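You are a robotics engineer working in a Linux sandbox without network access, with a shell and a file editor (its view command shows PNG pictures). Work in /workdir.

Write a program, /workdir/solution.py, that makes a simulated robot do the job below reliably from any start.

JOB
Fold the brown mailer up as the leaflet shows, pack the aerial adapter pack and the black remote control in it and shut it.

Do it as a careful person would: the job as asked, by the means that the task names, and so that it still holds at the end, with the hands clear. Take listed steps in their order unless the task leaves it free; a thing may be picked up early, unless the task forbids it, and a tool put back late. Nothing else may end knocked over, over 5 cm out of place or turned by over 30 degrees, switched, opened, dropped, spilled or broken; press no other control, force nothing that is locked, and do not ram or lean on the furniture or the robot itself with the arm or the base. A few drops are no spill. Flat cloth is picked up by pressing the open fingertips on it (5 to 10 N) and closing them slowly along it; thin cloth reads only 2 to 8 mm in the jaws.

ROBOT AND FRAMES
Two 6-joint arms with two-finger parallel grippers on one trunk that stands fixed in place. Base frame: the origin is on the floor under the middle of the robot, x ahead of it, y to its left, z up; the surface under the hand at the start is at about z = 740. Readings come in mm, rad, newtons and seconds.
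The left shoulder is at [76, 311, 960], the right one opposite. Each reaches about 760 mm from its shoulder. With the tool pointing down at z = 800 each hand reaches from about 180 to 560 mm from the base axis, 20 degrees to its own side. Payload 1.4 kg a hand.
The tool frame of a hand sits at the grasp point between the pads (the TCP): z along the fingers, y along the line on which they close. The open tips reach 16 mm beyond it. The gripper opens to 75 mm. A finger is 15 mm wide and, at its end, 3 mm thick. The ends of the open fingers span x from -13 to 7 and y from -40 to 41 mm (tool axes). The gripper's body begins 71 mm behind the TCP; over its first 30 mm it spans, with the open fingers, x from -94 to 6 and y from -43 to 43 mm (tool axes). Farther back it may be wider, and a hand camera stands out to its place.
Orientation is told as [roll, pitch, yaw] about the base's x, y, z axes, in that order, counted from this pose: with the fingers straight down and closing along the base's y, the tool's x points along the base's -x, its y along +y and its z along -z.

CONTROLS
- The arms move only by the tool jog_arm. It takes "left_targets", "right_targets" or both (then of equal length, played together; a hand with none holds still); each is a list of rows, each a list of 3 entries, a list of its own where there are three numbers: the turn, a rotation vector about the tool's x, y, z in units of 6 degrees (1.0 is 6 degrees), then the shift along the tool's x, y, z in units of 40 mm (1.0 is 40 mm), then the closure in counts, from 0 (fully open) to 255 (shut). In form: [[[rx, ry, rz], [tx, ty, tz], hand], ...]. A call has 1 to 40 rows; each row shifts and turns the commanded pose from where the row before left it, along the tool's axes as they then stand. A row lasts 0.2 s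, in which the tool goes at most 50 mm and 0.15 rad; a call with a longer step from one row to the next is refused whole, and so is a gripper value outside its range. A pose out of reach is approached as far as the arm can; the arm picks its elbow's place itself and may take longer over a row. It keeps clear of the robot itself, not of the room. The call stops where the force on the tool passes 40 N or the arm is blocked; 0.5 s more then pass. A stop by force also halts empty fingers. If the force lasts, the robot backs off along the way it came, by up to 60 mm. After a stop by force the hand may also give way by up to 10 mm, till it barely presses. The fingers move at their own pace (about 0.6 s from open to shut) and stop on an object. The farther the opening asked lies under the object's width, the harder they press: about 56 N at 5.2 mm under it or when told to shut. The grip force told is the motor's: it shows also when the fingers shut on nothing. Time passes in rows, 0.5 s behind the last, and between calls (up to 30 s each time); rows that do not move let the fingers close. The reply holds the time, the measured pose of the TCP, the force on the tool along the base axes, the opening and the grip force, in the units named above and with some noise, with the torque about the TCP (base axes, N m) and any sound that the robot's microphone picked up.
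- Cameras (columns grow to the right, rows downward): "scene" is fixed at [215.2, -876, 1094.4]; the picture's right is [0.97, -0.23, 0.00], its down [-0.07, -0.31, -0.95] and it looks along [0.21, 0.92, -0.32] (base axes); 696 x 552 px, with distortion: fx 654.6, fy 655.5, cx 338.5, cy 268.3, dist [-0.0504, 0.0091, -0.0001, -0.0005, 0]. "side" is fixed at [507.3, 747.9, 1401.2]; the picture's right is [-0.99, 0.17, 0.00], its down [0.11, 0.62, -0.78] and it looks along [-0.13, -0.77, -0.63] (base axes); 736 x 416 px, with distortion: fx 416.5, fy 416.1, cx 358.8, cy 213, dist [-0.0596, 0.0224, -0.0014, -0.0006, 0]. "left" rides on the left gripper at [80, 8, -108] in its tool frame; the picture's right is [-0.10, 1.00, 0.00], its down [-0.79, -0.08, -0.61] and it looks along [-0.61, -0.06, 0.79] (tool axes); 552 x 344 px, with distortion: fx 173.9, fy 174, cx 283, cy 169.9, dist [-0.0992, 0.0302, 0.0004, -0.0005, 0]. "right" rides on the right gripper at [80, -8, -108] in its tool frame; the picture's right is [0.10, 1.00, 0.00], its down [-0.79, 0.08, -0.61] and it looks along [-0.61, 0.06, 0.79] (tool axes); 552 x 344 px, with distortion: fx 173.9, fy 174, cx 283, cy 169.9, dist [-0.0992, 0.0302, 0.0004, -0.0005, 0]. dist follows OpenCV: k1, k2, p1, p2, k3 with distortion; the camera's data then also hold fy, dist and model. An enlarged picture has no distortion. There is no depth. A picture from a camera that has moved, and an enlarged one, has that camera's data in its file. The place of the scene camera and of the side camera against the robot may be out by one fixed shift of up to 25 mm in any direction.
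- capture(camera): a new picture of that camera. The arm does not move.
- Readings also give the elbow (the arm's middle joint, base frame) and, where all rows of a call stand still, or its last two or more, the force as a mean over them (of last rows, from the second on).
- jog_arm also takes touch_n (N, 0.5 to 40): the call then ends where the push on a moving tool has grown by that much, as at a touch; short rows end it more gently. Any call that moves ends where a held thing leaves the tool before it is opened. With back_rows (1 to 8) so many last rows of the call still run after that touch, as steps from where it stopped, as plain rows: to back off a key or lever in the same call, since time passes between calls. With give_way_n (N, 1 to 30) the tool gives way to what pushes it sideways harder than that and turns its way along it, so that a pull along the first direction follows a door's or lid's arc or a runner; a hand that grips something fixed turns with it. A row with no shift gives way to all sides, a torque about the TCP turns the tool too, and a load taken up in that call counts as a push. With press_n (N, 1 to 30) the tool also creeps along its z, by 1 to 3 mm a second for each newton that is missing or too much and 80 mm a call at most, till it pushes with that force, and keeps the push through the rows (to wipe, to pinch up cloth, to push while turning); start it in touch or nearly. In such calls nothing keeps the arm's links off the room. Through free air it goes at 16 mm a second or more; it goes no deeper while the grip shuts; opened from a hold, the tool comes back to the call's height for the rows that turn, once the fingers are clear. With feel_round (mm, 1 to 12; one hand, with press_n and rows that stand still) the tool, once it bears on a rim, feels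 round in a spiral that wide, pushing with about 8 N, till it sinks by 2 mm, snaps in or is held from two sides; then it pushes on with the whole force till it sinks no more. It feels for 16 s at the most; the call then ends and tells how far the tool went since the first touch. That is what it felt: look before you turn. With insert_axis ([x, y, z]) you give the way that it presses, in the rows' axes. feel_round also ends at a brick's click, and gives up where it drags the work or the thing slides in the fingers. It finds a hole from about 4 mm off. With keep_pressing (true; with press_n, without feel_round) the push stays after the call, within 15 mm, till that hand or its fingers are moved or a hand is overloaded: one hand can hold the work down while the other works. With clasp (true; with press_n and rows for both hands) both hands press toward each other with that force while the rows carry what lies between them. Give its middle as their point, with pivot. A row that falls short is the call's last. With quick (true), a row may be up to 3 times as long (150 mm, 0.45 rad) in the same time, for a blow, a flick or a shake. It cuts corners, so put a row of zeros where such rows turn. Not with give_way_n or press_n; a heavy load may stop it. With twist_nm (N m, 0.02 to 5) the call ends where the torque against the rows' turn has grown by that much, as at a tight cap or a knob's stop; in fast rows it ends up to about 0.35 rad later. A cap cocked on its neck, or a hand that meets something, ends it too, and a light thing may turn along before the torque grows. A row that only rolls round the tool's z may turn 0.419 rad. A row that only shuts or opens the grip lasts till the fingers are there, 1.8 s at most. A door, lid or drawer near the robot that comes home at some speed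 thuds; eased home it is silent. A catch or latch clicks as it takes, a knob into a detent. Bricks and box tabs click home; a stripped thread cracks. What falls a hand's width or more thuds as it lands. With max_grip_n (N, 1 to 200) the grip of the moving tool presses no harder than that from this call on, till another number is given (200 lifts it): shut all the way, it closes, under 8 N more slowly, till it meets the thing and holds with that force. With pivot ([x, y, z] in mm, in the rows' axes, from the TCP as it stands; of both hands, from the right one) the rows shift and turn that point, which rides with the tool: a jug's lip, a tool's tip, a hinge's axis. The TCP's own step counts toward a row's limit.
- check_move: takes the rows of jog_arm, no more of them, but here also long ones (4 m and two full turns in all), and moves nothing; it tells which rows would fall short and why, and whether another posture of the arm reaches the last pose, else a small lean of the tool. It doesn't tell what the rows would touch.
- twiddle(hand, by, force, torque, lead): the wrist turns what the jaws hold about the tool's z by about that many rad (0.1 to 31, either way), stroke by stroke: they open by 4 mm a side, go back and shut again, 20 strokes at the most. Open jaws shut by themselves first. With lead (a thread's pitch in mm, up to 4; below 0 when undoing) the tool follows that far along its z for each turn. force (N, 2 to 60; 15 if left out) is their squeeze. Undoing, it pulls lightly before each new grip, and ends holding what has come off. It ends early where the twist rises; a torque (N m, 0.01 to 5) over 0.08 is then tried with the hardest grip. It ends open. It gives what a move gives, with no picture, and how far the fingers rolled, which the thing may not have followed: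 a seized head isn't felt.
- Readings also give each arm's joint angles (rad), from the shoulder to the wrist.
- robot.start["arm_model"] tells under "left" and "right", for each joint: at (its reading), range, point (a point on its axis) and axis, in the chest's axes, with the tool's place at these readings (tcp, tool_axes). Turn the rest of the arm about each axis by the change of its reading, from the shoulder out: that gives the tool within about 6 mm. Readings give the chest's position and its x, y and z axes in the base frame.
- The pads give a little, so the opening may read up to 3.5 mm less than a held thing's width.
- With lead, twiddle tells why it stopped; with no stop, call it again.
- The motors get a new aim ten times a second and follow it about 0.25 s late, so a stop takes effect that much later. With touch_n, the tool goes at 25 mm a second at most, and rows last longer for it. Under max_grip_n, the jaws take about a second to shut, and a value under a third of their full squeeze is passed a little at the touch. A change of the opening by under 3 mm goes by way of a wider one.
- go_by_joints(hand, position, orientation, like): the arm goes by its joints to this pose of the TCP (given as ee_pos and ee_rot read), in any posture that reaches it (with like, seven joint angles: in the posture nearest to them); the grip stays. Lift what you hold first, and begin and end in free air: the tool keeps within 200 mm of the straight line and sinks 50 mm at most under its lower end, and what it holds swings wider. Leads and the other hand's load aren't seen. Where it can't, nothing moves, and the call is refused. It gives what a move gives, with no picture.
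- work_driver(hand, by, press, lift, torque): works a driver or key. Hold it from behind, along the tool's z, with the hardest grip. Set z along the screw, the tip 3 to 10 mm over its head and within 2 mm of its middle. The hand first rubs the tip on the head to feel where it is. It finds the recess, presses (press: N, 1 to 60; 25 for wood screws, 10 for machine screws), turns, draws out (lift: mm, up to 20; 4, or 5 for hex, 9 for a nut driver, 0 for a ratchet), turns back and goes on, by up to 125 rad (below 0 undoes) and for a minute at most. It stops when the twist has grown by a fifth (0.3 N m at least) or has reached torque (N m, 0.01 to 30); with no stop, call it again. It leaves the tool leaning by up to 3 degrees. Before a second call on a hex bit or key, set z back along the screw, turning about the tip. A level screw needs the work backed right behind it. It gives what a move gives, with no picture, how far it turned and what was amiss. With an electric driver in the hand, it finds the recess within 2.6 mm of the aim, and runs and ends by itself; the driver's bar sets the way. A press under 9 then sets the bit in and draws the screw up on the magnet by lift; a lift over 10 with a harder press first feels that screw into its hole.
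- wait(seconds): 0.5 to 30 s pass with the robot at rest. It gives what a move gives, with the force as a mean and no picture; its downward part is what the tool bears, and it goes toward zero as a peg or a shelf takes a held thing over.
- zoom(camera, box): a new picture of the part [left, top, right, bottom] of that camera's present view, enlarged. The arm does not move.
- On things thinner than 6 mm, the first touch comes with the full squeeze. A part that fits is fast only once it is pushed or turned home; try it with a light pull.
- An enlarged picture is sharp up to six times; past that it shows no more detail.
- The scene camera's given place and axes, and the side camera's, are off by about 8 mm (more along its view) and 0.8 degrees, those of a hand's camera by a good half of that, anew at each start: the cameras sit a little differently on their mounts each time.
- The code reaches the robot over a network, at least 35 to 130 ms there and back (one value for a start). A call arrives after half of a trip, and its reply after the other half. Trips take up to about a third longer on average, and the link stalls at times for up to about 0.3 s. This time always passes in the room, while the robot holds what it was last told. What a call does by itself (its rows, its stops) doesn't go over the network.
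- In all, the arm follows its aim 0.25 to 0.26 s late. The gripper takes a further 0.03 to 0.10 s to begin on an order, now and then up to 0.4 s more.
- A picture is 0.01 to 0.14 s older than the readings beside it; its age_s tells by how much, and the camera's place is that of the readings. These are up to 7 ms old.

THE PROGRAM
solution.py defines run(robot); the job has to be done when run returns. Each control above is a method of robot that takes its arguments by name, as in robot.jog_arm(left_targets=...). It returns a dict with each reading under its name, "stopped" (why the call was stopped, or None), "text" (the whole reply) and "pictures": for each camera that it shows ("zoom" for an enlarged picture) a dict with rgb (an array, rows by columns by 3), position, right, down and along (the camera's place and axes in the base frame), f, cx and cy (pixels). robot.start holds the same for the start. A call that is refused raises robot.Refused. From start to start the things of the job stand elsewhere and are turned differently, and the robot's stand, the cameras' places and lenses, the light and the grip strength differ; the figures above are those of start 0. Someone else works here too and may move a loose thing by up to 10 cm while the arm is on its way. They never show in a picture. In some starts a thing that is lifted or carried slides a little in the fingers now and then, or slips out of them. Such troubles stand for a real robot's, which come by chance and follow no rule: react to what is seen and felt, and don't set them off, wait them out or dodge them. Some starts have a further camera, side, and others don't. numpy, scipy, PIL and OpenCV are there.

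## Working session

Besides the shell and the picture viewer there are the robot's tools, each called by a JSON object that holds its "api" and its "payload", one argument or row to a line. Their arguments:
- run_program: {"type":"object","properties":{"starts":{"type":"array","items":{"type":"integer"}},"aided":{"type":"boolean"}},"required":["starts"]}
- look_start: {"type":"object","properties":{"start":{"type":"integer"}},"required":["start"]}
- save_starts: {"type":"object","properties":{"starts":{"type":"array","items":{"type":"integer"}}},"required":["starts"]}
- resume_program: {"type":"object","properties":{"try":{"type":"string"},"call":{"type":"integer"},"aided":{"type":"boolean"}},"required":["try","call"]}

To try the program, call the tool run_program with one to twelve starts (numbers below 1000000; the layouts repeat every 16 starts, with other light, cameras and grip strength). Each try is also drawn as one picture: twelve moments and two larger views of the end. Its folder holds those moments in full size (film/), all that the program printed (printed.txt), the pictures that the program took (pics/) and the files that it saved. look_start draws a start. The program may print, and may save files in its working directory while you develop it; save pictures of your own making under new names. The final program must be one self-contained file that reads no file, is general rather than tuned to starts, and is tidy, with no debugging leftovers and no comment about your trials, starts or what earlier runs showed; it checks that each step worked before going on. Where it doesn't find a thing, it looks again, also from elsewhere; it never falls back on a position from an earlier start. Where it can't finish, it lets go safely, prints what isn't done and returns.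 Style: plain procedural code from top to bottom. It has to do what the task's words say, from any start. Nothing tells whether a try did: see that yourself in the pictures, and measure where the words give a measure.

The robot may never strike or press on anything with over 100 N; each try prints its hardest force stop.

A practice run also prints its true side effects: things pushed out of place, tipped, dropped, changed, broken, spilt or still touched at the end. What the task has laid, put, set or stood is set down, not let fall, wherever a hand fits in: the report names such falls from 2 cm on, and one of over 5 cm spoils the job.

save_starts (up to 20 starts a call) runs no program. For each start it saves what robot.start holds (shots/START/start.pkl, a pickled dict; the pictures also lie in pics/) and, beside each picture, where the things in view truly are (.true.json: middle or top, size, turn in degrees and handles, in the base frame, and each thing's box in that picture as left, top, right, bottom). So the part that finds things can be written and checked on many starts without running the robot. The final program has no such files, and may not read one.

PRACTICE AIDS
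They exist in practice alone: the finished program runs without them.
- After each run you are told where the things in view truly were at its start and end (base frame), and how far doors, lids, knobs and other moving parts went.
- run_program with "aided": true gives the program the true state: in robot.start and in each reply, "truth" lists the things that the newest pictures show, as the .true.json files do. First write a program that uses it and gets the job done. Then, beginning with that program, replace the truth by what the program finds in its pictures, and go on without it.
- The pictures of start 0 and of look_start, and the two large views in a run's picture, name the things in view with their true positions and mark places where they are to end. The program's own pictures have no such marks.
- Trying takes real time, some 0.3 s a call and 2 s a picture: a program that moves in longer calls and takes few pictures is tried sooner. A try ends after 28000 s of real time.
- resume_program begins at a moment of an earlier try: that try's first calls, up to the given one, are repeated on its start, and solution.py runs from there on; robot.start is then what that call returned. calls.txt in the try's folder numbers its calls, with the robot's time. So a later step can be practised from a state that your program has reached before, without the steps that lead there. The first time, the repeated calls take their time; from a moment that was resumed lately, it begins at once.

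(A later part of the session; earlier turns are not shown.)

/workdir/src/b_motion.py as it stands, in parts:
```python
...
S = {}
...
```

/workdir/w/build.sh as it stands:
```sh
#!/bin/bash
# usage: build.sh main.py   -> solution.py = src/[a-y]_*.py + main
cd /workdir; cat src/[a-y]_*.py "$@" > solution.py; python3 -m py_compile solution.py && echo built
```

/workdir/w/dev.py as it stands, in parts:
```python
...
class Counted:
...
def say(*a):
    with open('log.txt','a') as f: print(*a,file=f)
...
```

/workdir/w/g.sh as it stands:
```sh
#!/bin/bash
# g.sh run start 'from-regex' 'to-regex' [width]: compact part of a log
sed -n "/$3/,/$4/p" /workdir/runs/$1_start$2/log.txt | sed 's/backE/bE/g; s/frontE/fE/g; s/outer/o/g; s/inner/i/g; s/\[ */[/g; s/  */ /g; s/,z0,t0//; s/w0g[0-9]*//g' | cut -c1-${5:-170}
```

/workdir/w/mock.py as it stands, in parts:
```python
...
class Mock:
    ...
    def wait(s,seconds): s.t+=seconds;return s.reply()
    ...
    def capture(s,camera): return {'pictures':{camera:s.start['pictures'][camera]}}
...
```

```bash
cd /workdir; for s in 17 19 29 30; do echo == $s; w/g.sh 082 $s "^up" "^back" 130| grep "^under\|^at 1\|^over"; done; w/g.sh 082 29 "SEEN back" "MARK end" 190 | grep -v "^MARK" | sed -n '1,75p'
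```

```text
== 17
under t=140 L[1 148 41]F[-1 4 2] off0,0,-0 back=10 lid=34 wing-=1
under t=142 L[1 118 79]F[2 0 -5] off0,0,-0 back=37
under t=143 L[1 46 106]F[-1 2 -1] off0,0,-0 back=82 lid=31
under t=145 L[6 85 64]F[-2 2 2] off0,0,-0 back=62 lid=22
at 120 t=148 L[6 25 60]F[0 0 4] off0,0,-0 back=117 lid=21
at 136 t=149 L[6 10 48]F[1 -1 7] off0,0,-0 back=134
over t=159 L[4 -10 38]F[-1 2 2] off-1,-9,2 back=149 bE+=-47 bE-=-47 lid=-7
under t=337 L[-186 -30 11]F[-1 1 0] off2,-0,0,z16,t8 
under t=406 R[185 -31 10]F[1 0 0] off-5,-2,-0,z15,t8 
== 19
under t=94 R[0 147 38]F[1 2 0] off0,0,-1 back=10 lid=33 wing+=1
under t=95 R[-1 119 77]F[-1 1 -3] off0,0,-1 back=37
under t=97 R[-1 45 105]F[1 2 1] off0,0,-1 back=82 lid=30
under t=99 R[-4 85 62]F[1 3 2] off0,0,-1 back=61 lid=21
at 120 t=101 R[-5 24 60]F[1 0 2] off0,0,-1 back=117
at 136 t=103 R[-6 10 49]F[1 -2 7] off0,0,-1 back=134
over t=112 L[19 -30 -1]F[-1 -4 25] R[-3 -17 40]F[1 1 2] off1,-16,-3 back=148 bE+=-44 bE-=-44 lid=-4
== 29
under t=106 R[-3 149 39]F[-1 4 -1] off-1,-2,-0 back=10 lid=30 wing+=1
under t=107 R[-3 120 77]F[-4 2 -3] off-1,-2,-0 back=37
under t=109 R[-3 46 106]F[1 3 1] off-1,-2,-0 back=82 lid=27
under t=110 R[-3 86 60]F[-2 2 0] off-1,-2,-0 back=59 lid=17
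at 120 t=113 R[-1 27 57]F[0 2 2] off-1,-2,-0 back=115
at 136 t=114 R[3 24 31]F[-1 1 4] off-1,-2,-0 back=133
over t=120 R[10 21 14]F[-2 4 26] off-1,-2,-0 back=148 bE+=-31 bE-=-31 lid=-2
under t=292 L[-186 -30 8]F[0 0 2] off4,-0,0,z15,t8 
under t=357 R[185 -30 9]F[0 0 -1] off-4,-2,-0,z14,t8 
== 30
under t=100 L[4 149 40]F[1 4 0] off0,-1,-0 back=13 lid=25 wing-=1
under t=101 L[3 119 77]F[1 2 -2] off0,-1,-0 back=41
under t=103 L[2 47 105]F[0 2 1] off0,-1,-0 back=87 lid=20
under t=104 L[2 86 58]F[-1 2 2] off0,-1,-0 back=62 lid=12
at 120 t=107 L[0 31 49]F[-1 2 2] off0,-1,-0 back=118
at 136 t=108 L[-1 24 34]F[1 0 5] off0,-1,-0 back=135
over t=113 L[-6 16 12]F[1 5 26] off0,-1,-0 back=160 bE+=-75 bE-=-75 lid=-21
under t=286 L[-187 -30 9]F[-1 2 -2] off3,-3,1,z17,t8 
under t=355 R[186 -31 9]F[1 1 -2] off-4,-4,-0,z14,t8 
SEEN back drift-1,-2,-0 at 409,75,-178 err1.4,0.0,0.8 sh0.94 back=85(+1) bE-=0(-14)
over t=135 L[-53 -170 61]F[1 0 0] R[-2 19 206]F[-3 -2 0] off-1,0,-1 
tilt t=138 R[-1 151 181]F[-1 -1 0] off-1,5,-1,z15,t13 back=69 bE+=-10 bE-=-10
held t=148 L[-53 -109 4]F[-1 1 -3] R[55 19 1]F[0 1 27] off-1,-6,-1,z1,t0 front=15
at 120 t=152 L[-56 -34 44]F[-3 -3 1] off-4,0,-4 front=113
at 136 t=153 L[-54 -22 31]F[1 -2 6] off-4,0,-4 front=135
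lifted t=156 R[49 11 88]F[0 -1 -1] off-4,0,-4 fE+=-2 fE-=-2
 stop: row 11 (row 11: the arm would meet the other arm; short by 6.0 mm and 0.035 rad)
over t=159 L[-52 -13 30]F[-1 -1 2] off-2,8,-4 front=139 fE+=-11 fE-=-11
front t=162 L[-51 -134 58]F[2 2 1] off2,21,-7 front=82 fE+=-7 fE-=-7
SEEN front drift2,21,-7 at 407,44,176 err-0.4,-0.5,0.7 sh0.80 back=70(+3) front=82(+33) fE+=-7(-9) fE-=-7(-18)
above t=174 L[1 -57 87]F[3 -2 1]w55g0 R[55 349 204]F[-1 -1 0] off0,0,-1 
pinch t=177 L[0 -56 34]F[0 0 0]w2g50 off-1,-1,0,z1,t0 front=90
carried t=181 L[0 -56 34]F[1 -3 0]w2g50 off-2,1,0,z1,t1 
up t=183 L[-1 -58 83]F[0 -4 0]w45g0 off-2,1,0 back=71 front=82
rolled t=189 L[-77 -168 104]F[0 1 -1]w45g0 off-2,1,0 
above t=191 L[3 -58 86]F[-1 -4 0]w55g0 off-2,1,0 
pinch t=193 L[1 -55 35]F[0 0 1]w2g50 off-1,1,-1,z1,t0 front=90
carried t=196 L[1 -55 37]F[-1 -1 0]w2g50 off-4,1,-1,z1,t0 
up t=198 L[-1 -57 82]F[-2 -3 0]w45g0 off-3,1,-1 front=82
turned t=202 L[-218 -52 123]F[0 2 0]w45g0 off-3,1,-1 
SEEN turned drift-3,1,-1 at 393,4,-91 err-1.0,-0.2,0.9 sh0.64 bE+=-10(-27) bE-=-10(-25)
held t=213 L[-58 -57 39]F[-1 -1 21]w3g50 R[211 0 121]F[-1 -1 0] off-0,-1,0,z1,t0 front=90
flat t=222 R[54 59 23]F[0 -2 0] off-0,0,0,z1,t0 back=61 bE+=172
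ear t=224 R[149 -5 48]F[0 1 -3] off-0,0,0,z1,t0 back=66 bE+=92
flat t=232 R[54 -50 28]F[1 4 -1] off-0,-1,-1,z1,t0 fE+=172
ear t=235 R[150 4 52]F[-1 -2 0] off-0,-1,-1,z1,t0 fE+=94
let go t=242 L[-193 -56 134]F[1 0 0]w39g0 R[200 -19 109]F[0 0 0] off1,0,-1 
SEEN ears drift1,0,-1 at 393,4,-91 err-0.1,0.2,0.8 sh0.64 bE-=-10(-24)
held t=256 L[-211 2 122]F[0 1 0] R[57 -62 38]F[-2 0 20]w2g50 off1,-1,0,z1,t0 back=68
flat t=264 L[-52 59 22]F[0 -2 1] off1,-1,-1,z1,t0 back=57 bE-=172
ear t=267 L[-150 -3 47]F[1 1 0] off1,-1,-1,z1,t0 back=66 bE-=92
flat t=275 L[-54 -51 28]F[0 4 -1] off1,-2,0,z1,t0 fE-=172
ear t=278 L[-148 5 52]F[0 1 -2] off1,-2,0,z1,t0 fE-=94
upright t=284 L[-76 61 35]F[-1 2 0] off1,-2,0,z1,t0 back=92
tilted t=290 L[-254 -28 27]F[0 0 0] R[62 -54 49]F[0 2 0]w2g50 off4,-0,0,z15,t8 back=84 o+=6
under t=292 L[-186 -30 8]F[0 0 2] off4,-0,0,z15,t8 
down t=295 R[58 -63 38]F[1 1 20]w2g50 off3,-0,-1,z1,t0 i-=6 o+=1 o-=12 top-=6
stands t=299 L[-93 22 79]F[-1 0 -1] off3,-0,-1 i-=2 o-=89 top-=4
rolled t=305 L[-79 15 16]F[0 -1 -2]w22g4 off5,1,-2,z1,t0 bE-=89 fE-=90 i-=82 top-=84
squeezed t=308 L[-84 17 17]F[0 -1 0]w9g30 R[56 -54 43]F[1 0 0]w2g50 off6,4,-2,z1,t0 i-=111 top-=69
gripped t=311 off5,4,-1,z1,t0 
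palm t=318 [heard: click, click] L[-93 20 8]F[0 -1 32]w10g8 R[56 -50 43]F[1 0 0]w2g50 off6,9,-2,z1,t0 i-=91 top-=89
 stop: stopped in row 9 (left hand): the held thing left the tool; the commanded pose is now the measured one
seated t=327 L[-200 -31 119]F[2 -2 1]w30g0 off4,8,-1,z1,t0 
let go t=331 R[194 -59 135]F[0 1 -1]w40g0 off4,8,-1 
SEEN side drift4,8,-1 at 401,0,-91 err-0.1,-0.3,0.1 sh0.96 bE-=89(-8) fE-=90(-9)
held t=345 L[-58 -56 40]F[-1 -1 21]w3g50 R[210 0 122]F[0 0 1] off0,0,-0,z1,t0 
upright t=350 R[77 63 34]F[1 5 0] off0,-1,-1,z1,t1 back=91
tilted t=356 L[-63 -57 48]F[0 0 0]w3g49 R[254 -30 27]F[-1 0 0] off-4,-2,-0,z14,t8 
under t=357 R[185 -30 9]F[0 0 -1] off-4,-2,-0,z14,t8 
down t=360 L[-59 -58 40]F[-2 1 21]w3g50 off-3,-1,-0,z1,t0 i+=6 o+=12 top+=7
stands t=364 R[105 21 69]F[8 -2 3] off-5,3,2,z1,t0 i+=-10 o+=77 top+=-10
rolled t=371 L[-86 -56 39]F[-11 -1 28]w3g50 R[155 20 14]F[22 2 5]w22g0 off-31,9,6,z8,t5 
squeezed t=373 L[-87 -55 43]F[-15 -2 14]w3g50 R[148 21 15]F[19 3 4]w4g0 off-36,9,5,z8,t5 
gripped t=376 R[146 23 16]F[20 2 4]w5g0 off-37,9,6,z9,t5 top+=-8
palm t=384 L[-92 -56 41]F[-15 -2 14]w3g50 R[144 21 -5]F[10 -3 30]w6g0 off-42,7,5,z6,t3 front=91 i+=-12
squeezed t=389 L[-95 -56 43]F[-15 -1 15]w3g50 R[137 18 10]F[16 1 3]w4g0 off-44,8,6,z9,t5 top+=-6
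gripped t=391 off-44,8,6,z9,t5 
palm t=399 R[132 20 -5]F[6 -6 30]w5g1 off-43,8,6,z10,t5 
squeezed t=404 L[-92 -55 44]F[-13 -2 12]w3g50 R[129 16 8]F[12 1 0]w5g0 off-41,10,7,z12,t7 i+=-11 o+=75 top+=-4
gripped t=407 R[128 16 8]F[12 2 0]w6g0 off-41,11,7,z13,t8 
palm t=415 R[126 18 -5]F[5 -7 30]w6g1 off-39,10,7,z14,t8 i+=-14 o+=77 top+=-6
seated t=422 L[-61 -48 50]F[-3 0 6]w3g50 R[199 -30 120]F[0 -3 0]w30g0 off7,12,1,z46,t28 i+=-6 o+=43 top+=-0
let go t=427 L[-194 -58 135]F[1 1 1]w40g0 off-4,17,8 o+=38
SEEN sides drift-4,17,8 at 418,4,-83 err-1.1,-0.5,0.5 sh0.80 o+=38(+58) top+=-1(+96) i+=-6(+101)
THING aerial [397. -431.] 0.86 (array([2.1, -7. ]), 1)
taken t=440 L[-212 -5 170]F[-1 0 0] R[422 -82 7]F[-1 0 1]w44g28 off1,0,-1 
carried t=444 R[29 -7 87]F[2 -2 -1]w44g28 off-172,58,1,z2,t1 o+=50
THING held aerial at 28,-3,-1 z86 tilt2
set t=447 R[26 2 12]F[0 -1 0]w44g28 off-175,59,2 o+=42
released t=450 R[27 -31 99]F[-2 3 -1]w53g0 off-175,59,2 
THING packed aerial at 27,6,-1 z10 tilt0
SEEN packed drift-175,59,2 at 453,186,-80 err-0.4,-1.5,-0.3 sh0.83 back=90(+0) bE-=90(-9) front=91(-11)
THING black [401. 419.] 0.96 (array([3., -6.]), 0)
```

```bash
cd /workdir; for r in 078_start23 078_start27 078_start28 082_start17 082_start18 082_start21 082_start24 082_start30; do echo $r $(grep "^stands\|^rolled t.*w2[0-9]\|^squeezed\|^palm\|stop:" runs/$r/log.txt | sed 's/\[ */[/g; s/  */ /g; s/ t=[0-9]*//; s/off.*//; s/the commanded.*//; s/stopped in row//; s/\[heard: /[/; s/g[0-9]* .*//' | tr '\n' '|' | cut -c1-520); done
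```

```text
078_start23 stands L[-94 21 78]F[-1 0 0]w0|rolled L[-79 12 17]F[-1 -2 1]w22|squeezed L[-84 14 18]F[-1 -2 1]w8|palm L[-90 17 5]F[2 -8 34]w10|stands R[91 19 80]F[1 0 1]w0|rolled R[82 16 19]F[1 -1 1]w22|squeezed L[-58 -59 40]F[-1 1 1]w2|palm [click, click] R[94 22 9]F[-2 -4 32]w9|squeezed R[47 54 134]F[0 -2 0]w6|squeezed L[-51 53 129]F[0 2 0]w6|
078_start27 stands L[-95 20 78]F[-2 0 1]w0|rolled L[-76 12 18]F[-2 -4 2]w23|squeezed L[-82 16 19]F[-1 0 0]w8|palm [click, click] L[-88 17 4]F[2 -6 33]w12|stands R[94 19 78]F[1 -1 0]w0|rolled R[83 14 17]F[1 -2 1]w22|squeezed L[-56 -55 42]F[-1 0 2]w2|palm L[-57 -52 42]F[-1 1 -1]w2|squeezed R[85 21 20]F[2 0 0]w9|palm R[88 16 5]F[0 -12 36]w10|squeezed L[-56 -52 42]F[1 0 1]w2|palm [click, click] R[90 14 2]F[-4 -9 35]w10|squeezed R[48 55 137]F[1 0 0]w7|squeezed L[-47 55 134]F[0 0 0]w7|
078_start28 stands L[-94 19 78]F[-3 -1 1]w0|rolled L[-83 16 17]F[0 0 -1]w22|squeezed L[-87 17 17]F[1 -1 0]w8|palm L[-90 18 8]F[0 -9 33]w10|squeezed L[-86 21 20]F[-1 0 0]w9|palm [click, click] L[-91 16 5]F[1 -6 32]w10|stands R[94 17 79]F[1 0 2]w0|rolled R[81 16 19]F[0 -1 0]w22|squeezed L[-56 -56 42]F[-1 0 0]w3|palm R[93 20 8]F[-1 -3 32]w10|squeezed R[48 55 133]F[-1 2 -1]w7|squeezed L[-46 54 134]F[-2 3 1]w6|
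082_start17 stop: 14 (right hand): the held thin| stop: 23 (left hand): the arm was blocked; | stop: row 10 (row 10: the arm would meet the other arm; short by 4.0 mm and 0.017 rad)|stands L[-92 19 80]F[-1 0 -1]w0|rolled L[-78 18 21]F[1 -1 0]w22|squeezed L[-84 20 22]F[-1 0 0]w9| stop: 9 (left hand): the held thin|palm L[-88 18 5]F[3 -6 31]w9|stands R[92 20 79]F[1 0 1]w0| stop: 21 (right hand): the held thin|rolled L[-58 -61 37]F[-1 -2 18]w2|squeezed L[-56 -55 41]F[-2 0 1]w2|palm [click, click] R[91 17 6]F[-1 -4 32]w10| st
082_start18 stands L[-91 19 81]F[-1 0 0]w0|rolled L[-78 14 19]F[-1 -3 0]w23|squeezed L[-83 17 20]F[2 1 0]w9|palm [click, click] L[-90 19 8]F[-1 -4 31]w9|stands R[93 20 80]F[1 0 1]w0| stop: 21 (right hand): the held thin|rolled R[81 14 18]F[0 -1 0]w23|squeezed L[-56 -56 42]F[0 0 0]w3|palm [click, click] R[91 17 3]F[-5 -6 34]w9|squeezed R[49 54 137]F[0 1 1]w6|squeezed L[-48 54 136]F[-1 4 0]w7|
082_start21 stands L[-95 21 80]F[-1 1 -2]w0|rolled L[-77 14 18]F[-2 -4 1]w23|squeezed L[-84 18 20]F[-1 -1 1]w9| stop: 4 (left hand): the held thin|palm L[-89 17 6]F[2 -9 34]w10| stop: 7 (left hand): the held thin|stands R[93 21 79]F[2 1 3]w0|rolled R[78 16 17]F[-1 -1 -2]w23|squeezed L[-56 -54 42]F[-1 0 0]w2|palm [click, click] L[-56 -51 42]F[-2 0 0]w2|squeezed R[48 56 134]F[0 1 0]w6|squeezed L[-47 55 135]F[1 4 0]w7|
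082_start24 stands L[-93 21 81]F[-2 0 1]w0|rolled L[-78 17 21]F[0 -1 0]w22|squeezed L[-85 20 22]F[0 0 1]w9| stop: 10 (left hand): the held thin|palm L[-90 20 7]F[1 -5 32]w10|stands R[94 22 79]F[1 0 2]w0| stop: 21 (right hand): the held thin|rolled R[79 16 19]F[1 -1 1]w22|squeezed L[-56 -55 42]F[-1 1 0]w3|palm [click, click] R[89 18 5]F[-3 -7 33]w10|squeezed R[47 54 134]F[0 2 0]w7|squeezed L[-46 54 136]F[2 2 1]w7|
082_start30 stands L[-93 22 79]F[-2 -1 2]w0| stop: 21 (left hand): the held thin|rolled L[-80 16 19]F[0 -1 0]w23|squeezed L[-84 18 19]F[0 0 2]w9| stop: 3 (left hand): the held thin|palm [click, click] L[-91 17 6]F[1 -7 33]w9|stands R[92 19 80]F[1 0 1]w0| stop: 21 (right hand): the held thin|rolled L[-59 -60 39]F[-1 0 20]w2|squeezed L[-55 -55 42]F[-2 0 1]w2|palm [click, click] R[92 20 9]F[0 -5 33]w10|squeezed R[49 54 135]F[0 2 0]w6|squeezed L[-47 56 134]F[0 2 0]w7|
```

```bash
cd /workdir; w/g.sh 082 21 "MARK sides" "MARK end" 150 | grep -v "^MARK" | sed 's/ t=[0-9]*//'
```

```text
THING aerial [400. -526.] 0.83 (array([0.7, 1.2]), 1)
taken L[-207 -17 169]F[0 -2 0] R[533 -4 6]F[0 0 0]w44g27 off1,1,0 
carried R[30 -5 88]F[2 -1 0]w44g28 off1,1,0 
THING held aerial at 30,0,-1 z90 tilt1
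set R[28 1 12]F[1 -2 0]w44g27 off1,1,0 
released R[29 -30 98]F[0 0 -1]w53g0 off1,1,0 
THING packed aerial at 29,5,-1 z13 tilt0
SEEN packed drift1,1,0 at 403,7,-90 err-0.4,-1.0,-0.4 sh0.95 
THING black [400. 427.] 0.95 (array([2., 1.]), 0)
taken L[-419 -10 6]F[0 0 -1]w39g27 R[223 -17 170]F[0 -1 0] off0,1,0 
carried L[-36 -6 87]F[-1 -1 -1]w39g27 off0,1,0 
THING held black at -35,-4,-1 z88 tilt1
set L[-31 1 11]F[1 0 1]w39g26 off0,1,0 
released L[-33 -32 98]F[1 1 0]w48g0 off0,1,0 
THING packed black at -31,4,-1 z12 tilt0
SEEN packed drift0,1,0 at 403,7,-90 err-0.9,-0.7,-0.3 sh0.94 
lid held L[-56 54 124]F[0 -3 0]w2g60 off-0,-1,0,z1,t0 lid=-0
wing pinched R[109 57 122]F[0 0 1]w2g60 off-0,-1,0,z1,t0 
wing turned R[66 36 124]F[1 0 0]w2g60 off-0,-0,0,z1,t0 wing+=124
wing free R[150 63 138]F[0 -1 2]w70g0 off-0,1,0,z1,t0 wing+=64
swept L[-58 57 124]F[0 -2 0]w2g60 R[47 58 135]F[2 -3 0]w70g0 off-1,1,0,z1,t0 wing+=136
squeezed R[48 56 134]F[0 1 0]w6g60 off-1,1,-1,z1,t0 wing+=172
left wing L[-189 41 151]F[2 -3 1]w70g0 off-2,1,-2,z1,t0 
wing pinched L[-109 60 123]F[0 -1 0]w2g60 off-2,1,-2,z1,t0 wing-=2
wing turned L[-67 38 125]F[-1 0 0]w2g60 off-2,1,-2,z1,t0 wing-=126
wing free L[-151 62 139]F[1 -2 0]w70g0 off-3,2,-3,z1,t0 wing-=65
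swept L[-46 57 135]F[-1 0 0]w70g1 off-2,3,-3,z1,t0 wing-=134
squeezed L[-47 55 135]F[1 4 0]w7g60 off-1,-0,-1,z1,t0 wing-=172
left wing R[189 41 152]F[0 -2 0]w70g0 off-0,-0,1 wing+=104
leaned L[-45 -7 114]F[-1 -3 7]w7g60 off6,-14,1,z4,t2 lid=43
above tuck R[7 -43 186]F[2 -3 -1] off5,-12,1,z3,t1 
lid 46 tuck 7 r 34 5.0 L[-45 -8 110]F[1 -5 1]w7g60 R[9 -64 161]F[0 3 4] off3,-13,0 lid=47 tuck=14
lid 46 tuck 20 r 33 5.6 R[9 -67 154]F[-1 5 5] off3,-13,0 tuck=25
lid 46 tuck 32 r 32 5.5 R[9 -69 147]F[2 0 5] off3,-13,0 tuck=34
lid 46 tuck 43 r 31 5.5 R[8 -69 141]F[-1 4 6] off3,-13,0 tuck=46
lid 46 tuck 54 r 30 5.6 R[8 -68 135]F[0 0 7] off2,-13,0 tuck=57
lid 46 tuck 66 r 30 5.7 R[8 -66 129]F[2 -1 8] off3,-13,0 tuck=68
lid 46 tuck 85 r 33 5.7 R[10 -63 119]F[-2 0 3] off3,-12,0,z1,t0 tuck=84
lid 46 tuck 103 r 43 5.0 R[10 -57 104]F[1 -3 0] off2,-10,1 tuck=100
lid 46 tuck 118 r 43 4.3 R[10 -46 99]F[-1 -2 0] off2,-8,2,z1,t0 tuck=114
lid 53 tuck 123 r 38 4.8 L[-45 -10 105]F[2 1 6]w7g61 R[10 -43 92]F[2 -6 0] off0,-5,3,z1,t0 lid=53
lid 60 tuck 123 r 37 4.8 L[-46 -13 98]F[0 2 6]w7g60 R[9 -44 82]F[2 -5 0] off-1,-3,3,z2,t1 lid=60
lid 66 tuck 124 r 33 4.8 L[-47 -16 93]F[1 3 6]w7g60 R[9 -44 77]F[0 -2 -1] off-1,-2,3,z3,t2 lid=66
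lid 70 tuck 125 r 30 4.8 L[-48 -17 88]F[-1 3 7]w7g60 R[9 -44 73]F[-1 -4 -1] off-2,-2,4,z3,t2 lid=70
off tuck L[-49 -16 83]F[1 0 6]w7g60 R[5 -79 116]F[-1 0 1] off-2,-2,3,z1,t0 lid=73 tuck=101
on top L[-49 -16 80]F[0 -1 4]w7g60 R[10 -33 94]F[0 0 7] off-3,-2,3 lid=75
opened L[-49 -16 83]F[-1 -2 6]w11g0 off-3,-2,3 
out L[-169 -34 124]F[-1 1 -2]w12g0 R[12 -41 81]F[0 0 2] off-19,-8,5 lid=83 tuck=95 wing-=103
pressed 3 R[13 -45 66]F[0 1 5] off-18,-9,5 lid=92 tuck=87
shut R[14 -45 150]F[0 0 -1] off-18,-9,5 
SEEN shut drift-18,-9,5 at 441,43,-85 err-0.1,-0.9,0.4 sh0.96 front=88(-0) wing-=103(-13)
```

```bash
cd /workdir; w/g.sh 082 17 "^surveyed" "MARK placed" 150 | sed 's/ t=[0-9]*//'; grep -H "^THING [ab]" runs/082*/log.txt | sed 's/runs.082_start//; s/.log.txt:THING//; s/array//; s/\[ */[/g; s/  */ /g' | tr '\n' '|' | cut -c1-2000; w/g.sh 082 29 "THING black .401" "MARK end" 150
```

```text
surveyed L[-126 28 49]F[-1 -1 1]w75g0 R[52 -56 49]F[0 0 0]w75g0 off1,1,0 
foot 732.0
THING aerial [354. -286.] 0.82 (array([-0.4, -0.9]), -1)
taken R[206 -161 6]F[0 -1 -1]w44g26 off1,1,0 
 stop: stopped in row 14 (right hand): the held thing left the tool; the commanded pose is now the measured one
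parked R[353 -182 24]F[0 1 0]w71g0 off1,1,0 
THING aerial [388. -400.] 0.84 (array([-2.9, -1.5]), 0)
THING aerial [388. -400.] 0.84 (array([-2. , -1.3]), 0)
taken R[326 -185 8]F[0 0 0]w44g27 off1,1,0 
parked R[353 -184 8]F[0 0 0]w70g0 off1,1,0 
THING black [441. 231.] 0.95 (array([1.9, -1.2]), 0)
taken L[-216 135 7]F[-1 0 0]w39g28 R[220 -172 135]F[0 0 -1]w70g0 off1,1,0 
parked L[-412 197 21]F[0 0 1]w65g0 off1,1,0 
blank L[-176 19 146]F[-1 0 0]w75g0 R[77 -103 143]F[0 0 -1]w74g0 off1,1,0 vs wanted 9,56,-64
dragged 25 L[-106 91 31]F[0 -1 -1] R[14 -92 29]F[0 -1 0] off2,0,-13,z1,t0 
blank L[-98 205 143]F[0 -1 -1]w75g0 R[-38 -66 141]F[0 -1 0]w75g0 off1,-0,0,z1,t0 vs wanted 1,0,-13
dragged 25 L[-61 254 32]F[1 1 0] R[-15 -91 31]F[0 0 -1] off9,2,3,z1,t0 
blank L[-45 225 147]F[0 1 -1]w75g0 R[-62 -57 143]F[0 0 -2]w75g0 off1,0,-0,z1,t0 vs wanted 8,2,3
MARK placed call 62
17 aerial [354. -286.] 0.82 (([-0.4, -0.9]), -1)|17 aerial [388. -400.] 0.84 (([-2.9, -1.5]), 0)|17 aerial [388. -400.] 0.84 (([-2. , -1.3]), 0)|17 black [441. 231.] 0.95 (([1.9, -1.2]), 0)|17 aerial [401. -423.] 0.82 (([-3., 0.]), 0)|17 black [414. 429.] 0.95 (([4., -2.]), 0)|18 aerial [335. -336.] 0.87 (([-3.6, -1.9]), 0)|18 black [403. 321.] 0.91 (([-0.1, 5.1]), -2)|18 aerial [402. -429.] 0.8 (([-2., 1.]), 0)|18 black [399. 420.] 0.94 (([2.2, 4.9]), -2)|19 black [381. 302.] 0.84 (([-6.7, -2.5]), -1)|21 black [489. 159.] 0.95 (([-1. , 3.5]), -1)|21 aerial [400. -526.] 0.83 (([0.7, 1.2]), 1)|21 black [400. 427.] 0.95 (([2., 1.]), 0)|22 aerial [312. -479.] 0.82 (([-1.6, -4.8]), -1)|22 black [257. 230.] 0.86 (([-6.3, 0.9]), 1)|24 aerial [444. -325.] 0.83 (([-0.9, -1.1]), 0)|24 black [373. 340.] 0.88 (([-3.1, 3.9]), -1)|24 aerial [400. -426.] 0.82 (([-2., 0.]), 0)|24 black [404. 423.] 0.84 (([-3., 5.]), -4)|29 aerial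 [419. -401.] 0.83 (([5.2, -1.4]), 1)|29 black [520. 355.] 0.95 (([-4.8, -6.4]), 0)|29 aerial [397. -431.] 0.86 (([2.1, -7. ]), 1)|29 black [401. 419.] 0.96 (([3., -6.]), 0)|30 aerial [488. -237.] 0.84 (([-1.7, -2.3]), -2)|30 black [441. 274.] 0.81 (([-0.3, 1. ]), -5)|30 aerial [405. -424.] 0.83 (([-5.1, -1.8]), -2)|30 black [402. 428.] 0.88 (([-0., -1.]), -2)|31 aerial [283. -416.] 0.8 (([1.5, 4. ]), -1)|31 black [354. 287.] 0.89 (([-0.8, 2.1]), -2)|31 black [378. 363.] 0.81 (([0.4, 4.5]), -2)|31 black [378. 363.] 0.91 (([-0.6, 2.5]), -2)|
```

```bash
cd /workdir; sed -n 22,52p runs/082_start17/calls.txt | tr '\n' '|'; echo; grep -h "^parked" runs/08[2]*/log.txt runs/078*/log.txt | sed 's/\[ */[/g; s/  */ /g' | cut -c1-50 | awk '{print $5}' | cut -d] -f1 | tr '\n' ' '; grep "^parked\|^taken" runs/082_start17/log.txt | cut -c1-100; cat runs/082_start17/printed.txt | head
```

```text
22 31.5 s jog_arm|23 31.6 s capture|24 33.7 s jog_arm|25 36.9 s jog_arm|26 40.9 s jog_arm|27 41.8 s go_by_joints|28 42.6 s go_by_joints|29 44.2 s jog_arm|30 46.4 s jog_arm|31 48.5 s jog_arm|32 48.6 s capture|33 52.1 s jog_arm|34 52.2 s capture|35 54.3 s jog_arm|36 57.8 s jog_arm|37 59.2 s jog_arm|38 60.6 s jog_arm|39 62.1 s jog_arm|40 64.3 s jog_arm|41 69.8 s jog_arm|42 70.0 s capture|43 71.8 s jog_arm|44 75.4 s jog_arm|45 78.5 s jog_arm|46 80.0 s jog_arm|47 81.8 s jog_arm|48 84.3 s jog_arm|49 86.2 s jog_arm|50 86.3 s capture|51 86.5 s capture|52 88.8 s jog_arm|
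24 8 21 8 7 7 7 7 8 8 7 7 6 7 6 7 22 7 7 7 7 7 7 7 6 7 8 8 6 5 7 taken t=37 R[206 -161  6]F[0 -1 -1]w44g26 off1,1,0,z0,t0 
parked t=44 R[353 -182  24]F[0 1 0]w71g0 off1,1,0,z0,t0 
taken t=58 R[326 -185  8]F[0 0 0]w44g27 off1,1,0,z0,t0 
parked t=62 R[353 -184  8]F[0 0 0]w70g0 off1,1,0,z0,t0 
taken t=75 L[-216 135  7]F[-1 0 0]w39g28 R[220 -172 135]F[0 0 -1]w70g0 off1,1,0,z0,t0 
parked t=82 L[-412 197  21]F[0 0 1]w65g0 off1,1,0,z0,t0 
taken t=466 L[-218 -19 170]F[-1 0 0]w0g44 R[419 -14  7]F[1 0 0]w44g26 off0,1,-0,z0,t0 
taken t=489 L[-436  2  7]F[-1 1 1]w39g26 R[210 -24 169]F[0 -1 0]w0g44 off-1,0,-0,z0,t0 
```

```bash
cd /workdir; grep -B2 -A2 "^parked.* 22\]" runs/08[2]*/log.txt runs/078*/log.txt | sed 's/\[ */[/g; s/  */ /g' | cut -c1-150
cat > w/x2.py <<'EOF'
def main(robot):
    r=robot.start
    def st(t,r): say(t,r['time_s'],r['left_ee_pos'],r['left_ee_rot'],r['left_wrist_force'],r['left_width'],r['left_finger_force'],r['stopped'],[ (t['centre'],t['yaw'],t.get('tilt')) for t in r.get('truth',[]) if 'remote' in t['name']])
    st('start',r);say(r['text'][:900])
    r=robot.wait(seconds=1);st('wait',r)
    c=robot.capture(camera='left');say([ (t['centre'],t['yaw'],t.get('tilt')) for t in c.get('truth',[]) if 'remote' in t['name']])
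    S['robot']=Counted(robot)
EOF
w/build.sh w/dev.py w/x2.py
```

```text
runs/082_start31/log.txt-taken t=55 L[-306 63 6]F[-1 0 0]w40g27 R[282 42 135]F[0 -1 0]w70g0 off1,-1,-0,z0,t0 
runs/082_start31/log.txt- stop: stopped in row 7 (left hand): the held thing left the tool; the commanded pose is now the measured one
runs/082_start31/log.txt:parked t=61 L[-438 118 22]F[0 -1 0]w65g0 off1,-1,-0,z0,t0 
runs/082_start31/log.txt-THING black [378. 363.] 0.81 (array([0.4, 4.5]), -2)
runs/082_start31/log.txt-THING black [378. 363.] 0.91 (array([-0.6, 2.5]), -2)
built
```

{"api": "resume_program", "payload": {
  "try": "082_start17",
  "call": 46,
  "aided": true
}}

```text
start 17: the program ran to its end; ended at 81 s after 2 calls; force stops 0; side effects: kit remote is still touched; picture: runs/083_start17/film.png
truly, at the start (base frame, mm): brown mailer middle [410.0, -27.0, 741.0], turned -64.0 degrees; aerial adapter pack middle [354.0, -286.0, 750.0], turned -69.0 degrees; brown mailer inside top [413.0, -25.0, 743.0], turned -64.0 degrees; black remote control middle [441.0, 231.0, 749.0], turned 148.0 degrees; brown mailer right front ear middle [381.0, -168.0, 741.0], turned to -0.0 degrees (shut 90.0, open 0.0); brown mailer front wall middle [330.0, -64.0, 741.0], turned to 0.0 degrees (shut 90.0, open 0.0); brown mailer right outer wall middle [463.0, -139.0, 741.0], turned to -0.0 degrees (shut 90.0, open 0.0); brown mailer right wall top middle [478.0, -171.0, 741.0], turned to 0.0 degrees (shut 90.0, open 0.0); brown mailer right inner wall middle [493.0, -202.0, 741.0], turned to 0.0 degrees (shut 90.0, open 0.0); brown mailer right back ear middle [537.0, -93.0, 741.0], turned to 0.0 degrees (shut 90.0, open 0.0); brown mailer back wall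 middle [489.0, 11.0, 741.0], turned to -0.0 degrees (shut 90.0, open 0.0); brown mailer left front ear middle [282.0, 40.0, 741.0], turned to -0.0 degrees (shut 90.0, open 0.0); brown mailer left outer wall middle [356.0, 86.0, 741.0], turned to -0.0 degrees (shut 90.0, open 0.0); brown mailer right lid wing middle [613.0, -46.0, 741.0], turned to 0.0 degrees (shut 90.0, open 0.0); brown mailer left wall top middle [341.0, 118.0, 741.0], turned to 0.0 degrees (shut 90.0, open 0.0); brown mailer left back ear middle [438.0, 115.0, 741.0], turned to 0.0 degrees (shut 90.0, open 0.0)
truly, at the end (base frame, mm): brown mailer middle [410.0, -27.0, 741.0], turned -64.0 degrees; aerial adapter pack middle [400.0, -422.0, 750.0], turned 1.0 degrees; brown mailer inside top [413.0, -25.0, 743.0], turned -64.0 degrees; black remote control middle [414.0, 430.0, 750.0], turned 90.0 degrees; brown mailer right front ear middle [381.0, -168.0, 741.0], turned to -0.0 degrees (shut 90.0, open 0.0); brown mailer right inner wall middle [493.0, -202.0, 741.0], turned to 0.0 degrees (shut 90.0, open 0.0); brown mailer right wall top middle [478.0, -171.0, 741.0], turned to 0.0 degrees (shut 90.0, open 0.0); brown mailer right outer wall middle [463.0, -139.0, 741.0], turned to -0.0 degrees (shut 90.0, open 0.0); brown mailer front wall middle [330.0, -64.0, 741.0], turned to 0.0 degrees (shut 90.0, open 0.0); brown mailer left inner wall middle [326.0, 149.0, 741.0], turned to 0.0 degrees (shut 90.0, open 0.0); brown mailer left lid wing middle [522.0, 144.0, 741.0], turned to 0.0 degrees (shut 90.0, open 0.0); brown mailer right back ear middle [537.0, -93.0, 741.0], turned to 0.0 degrees (shut 90.0, open 0.0); brown mailer left back ear middle [438.0, 115.0, 741.0], turned to 0.0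 degrees (shut 90.0, open 0.0); brown mailer left wall top middle [341.0, 118.0, 741.0], turned to 0.0 degrees (shut 90.0, open 0.0); brown mailer left outer wall middle [356.0, 86.0, 741.0], turned to -0.0 degrees (shut 90.0, open 0.0); brown mailer back wall middle [489.0, 11.0, 741.0], turned to -0.0 degrees (shut 90.0, open 0.0)
truly, parts that move: brown mailer right front ear turns from 90 (shut) to 0 (open) degrees: -0 at the start, -0 to -0 on the way, -0 at the end; brown mailer front wall turns from 90 (shut) to 0 (open) degrees: 0 at the start, 0 to 0 on the way, 0 at the end; brown mailer right outer wall turns from 90 (shut) to 0 (open) degrees: -0 at the start, -0 to -0 on the way, -0 at the end; brown mailer right wall top turns from 90 (shut) to 0 (open) degrees: 0 at the start, 0 to 0 on the way, 0 at the end; brown mailer right inner wall turns from 90 (shut) to 0 (open) degrees: 0 at the start, 0 to 0 on the way, 0 at the end; brown mailer right back ear turns from 90 (shut) to 0 (open) degrees: 0 at the start, 0 to 0 on the way, 0 at the end; brown mailer back wall turns from 90 (shut) to 0 (open) degrees: -0 at the start, -0 to -0 on the way, -0 at the end; brown mailer left front ear turns from 90 (shut) to 0 (open) degrees: -0 at the start, -0 to -0 on the way, -0 at the end
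```

```bash
cd /workdir; cat runs/083*/log.txt | cut -c1-400; ls runs/083*/pics | tail -3
```

```text
start 79.0 [400.4, 436.9, 776.6] [0.052, -0.663, -0.075] [-1.5, -1.2, 6.7] 39.0 26.1 None [([414.0, 430.0, 750.0], 90.0, 2)]
time_s: 79.0
left_ee_pos: [400.4, 436.9, 776.6]
left_ee_rot: [0.052, -0.663, -0.075]
left_wrist_force: [-1.5, -1.2, 6.7]
left_wrist_torque: [0.07, 0.09, 0.02]
left_width: 39.0
left_finger_force: 26.1
left_joint angles: [-0.454, 0.387, 0.0, 2.403, -0.265, 1.302, -0.426]
left_elbow: [169.2, 352.4, 1204.7]
right_ee_pos: [349.4, -298.1, 892.1]
right_ee_rot: [0.019, -0.016, 0.005]
right_wrist_force: [-1.0, -0.7, 0.3]
right_wrist_torque: [0.02, -0.04, 0.01]
right_width: 69.8
right_finger_force: 0.1
right_joint angles: [-0.003, 0.272, 0.0, 1.868, 0.988, 1.552, -0.009]
right_elbow: [152.6, -301.6, 1214.9]
left joints allow a turn about the tool's z of: [1.571, -2.618]
chest position: [-0.2, -0.1, 960.0]
chest axes: [[1.0, 0.0, 0.0001], [0.0, 1.0, 0.0001], [-0.0001, -0.0001, 1.0]]
wait 80.7 [400.5, 437.0, 776.6] [0.052, -0.663, -0.075] [-2.0, -0.6, 3.9] 39.0 25.7 None [([414.0, 430.0, 750.0], 90.0, 2)]
[([414.0, 430.0, 750.0], 90.0, 2)]
MARK end call 0
061_left.json
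061_left.png
```

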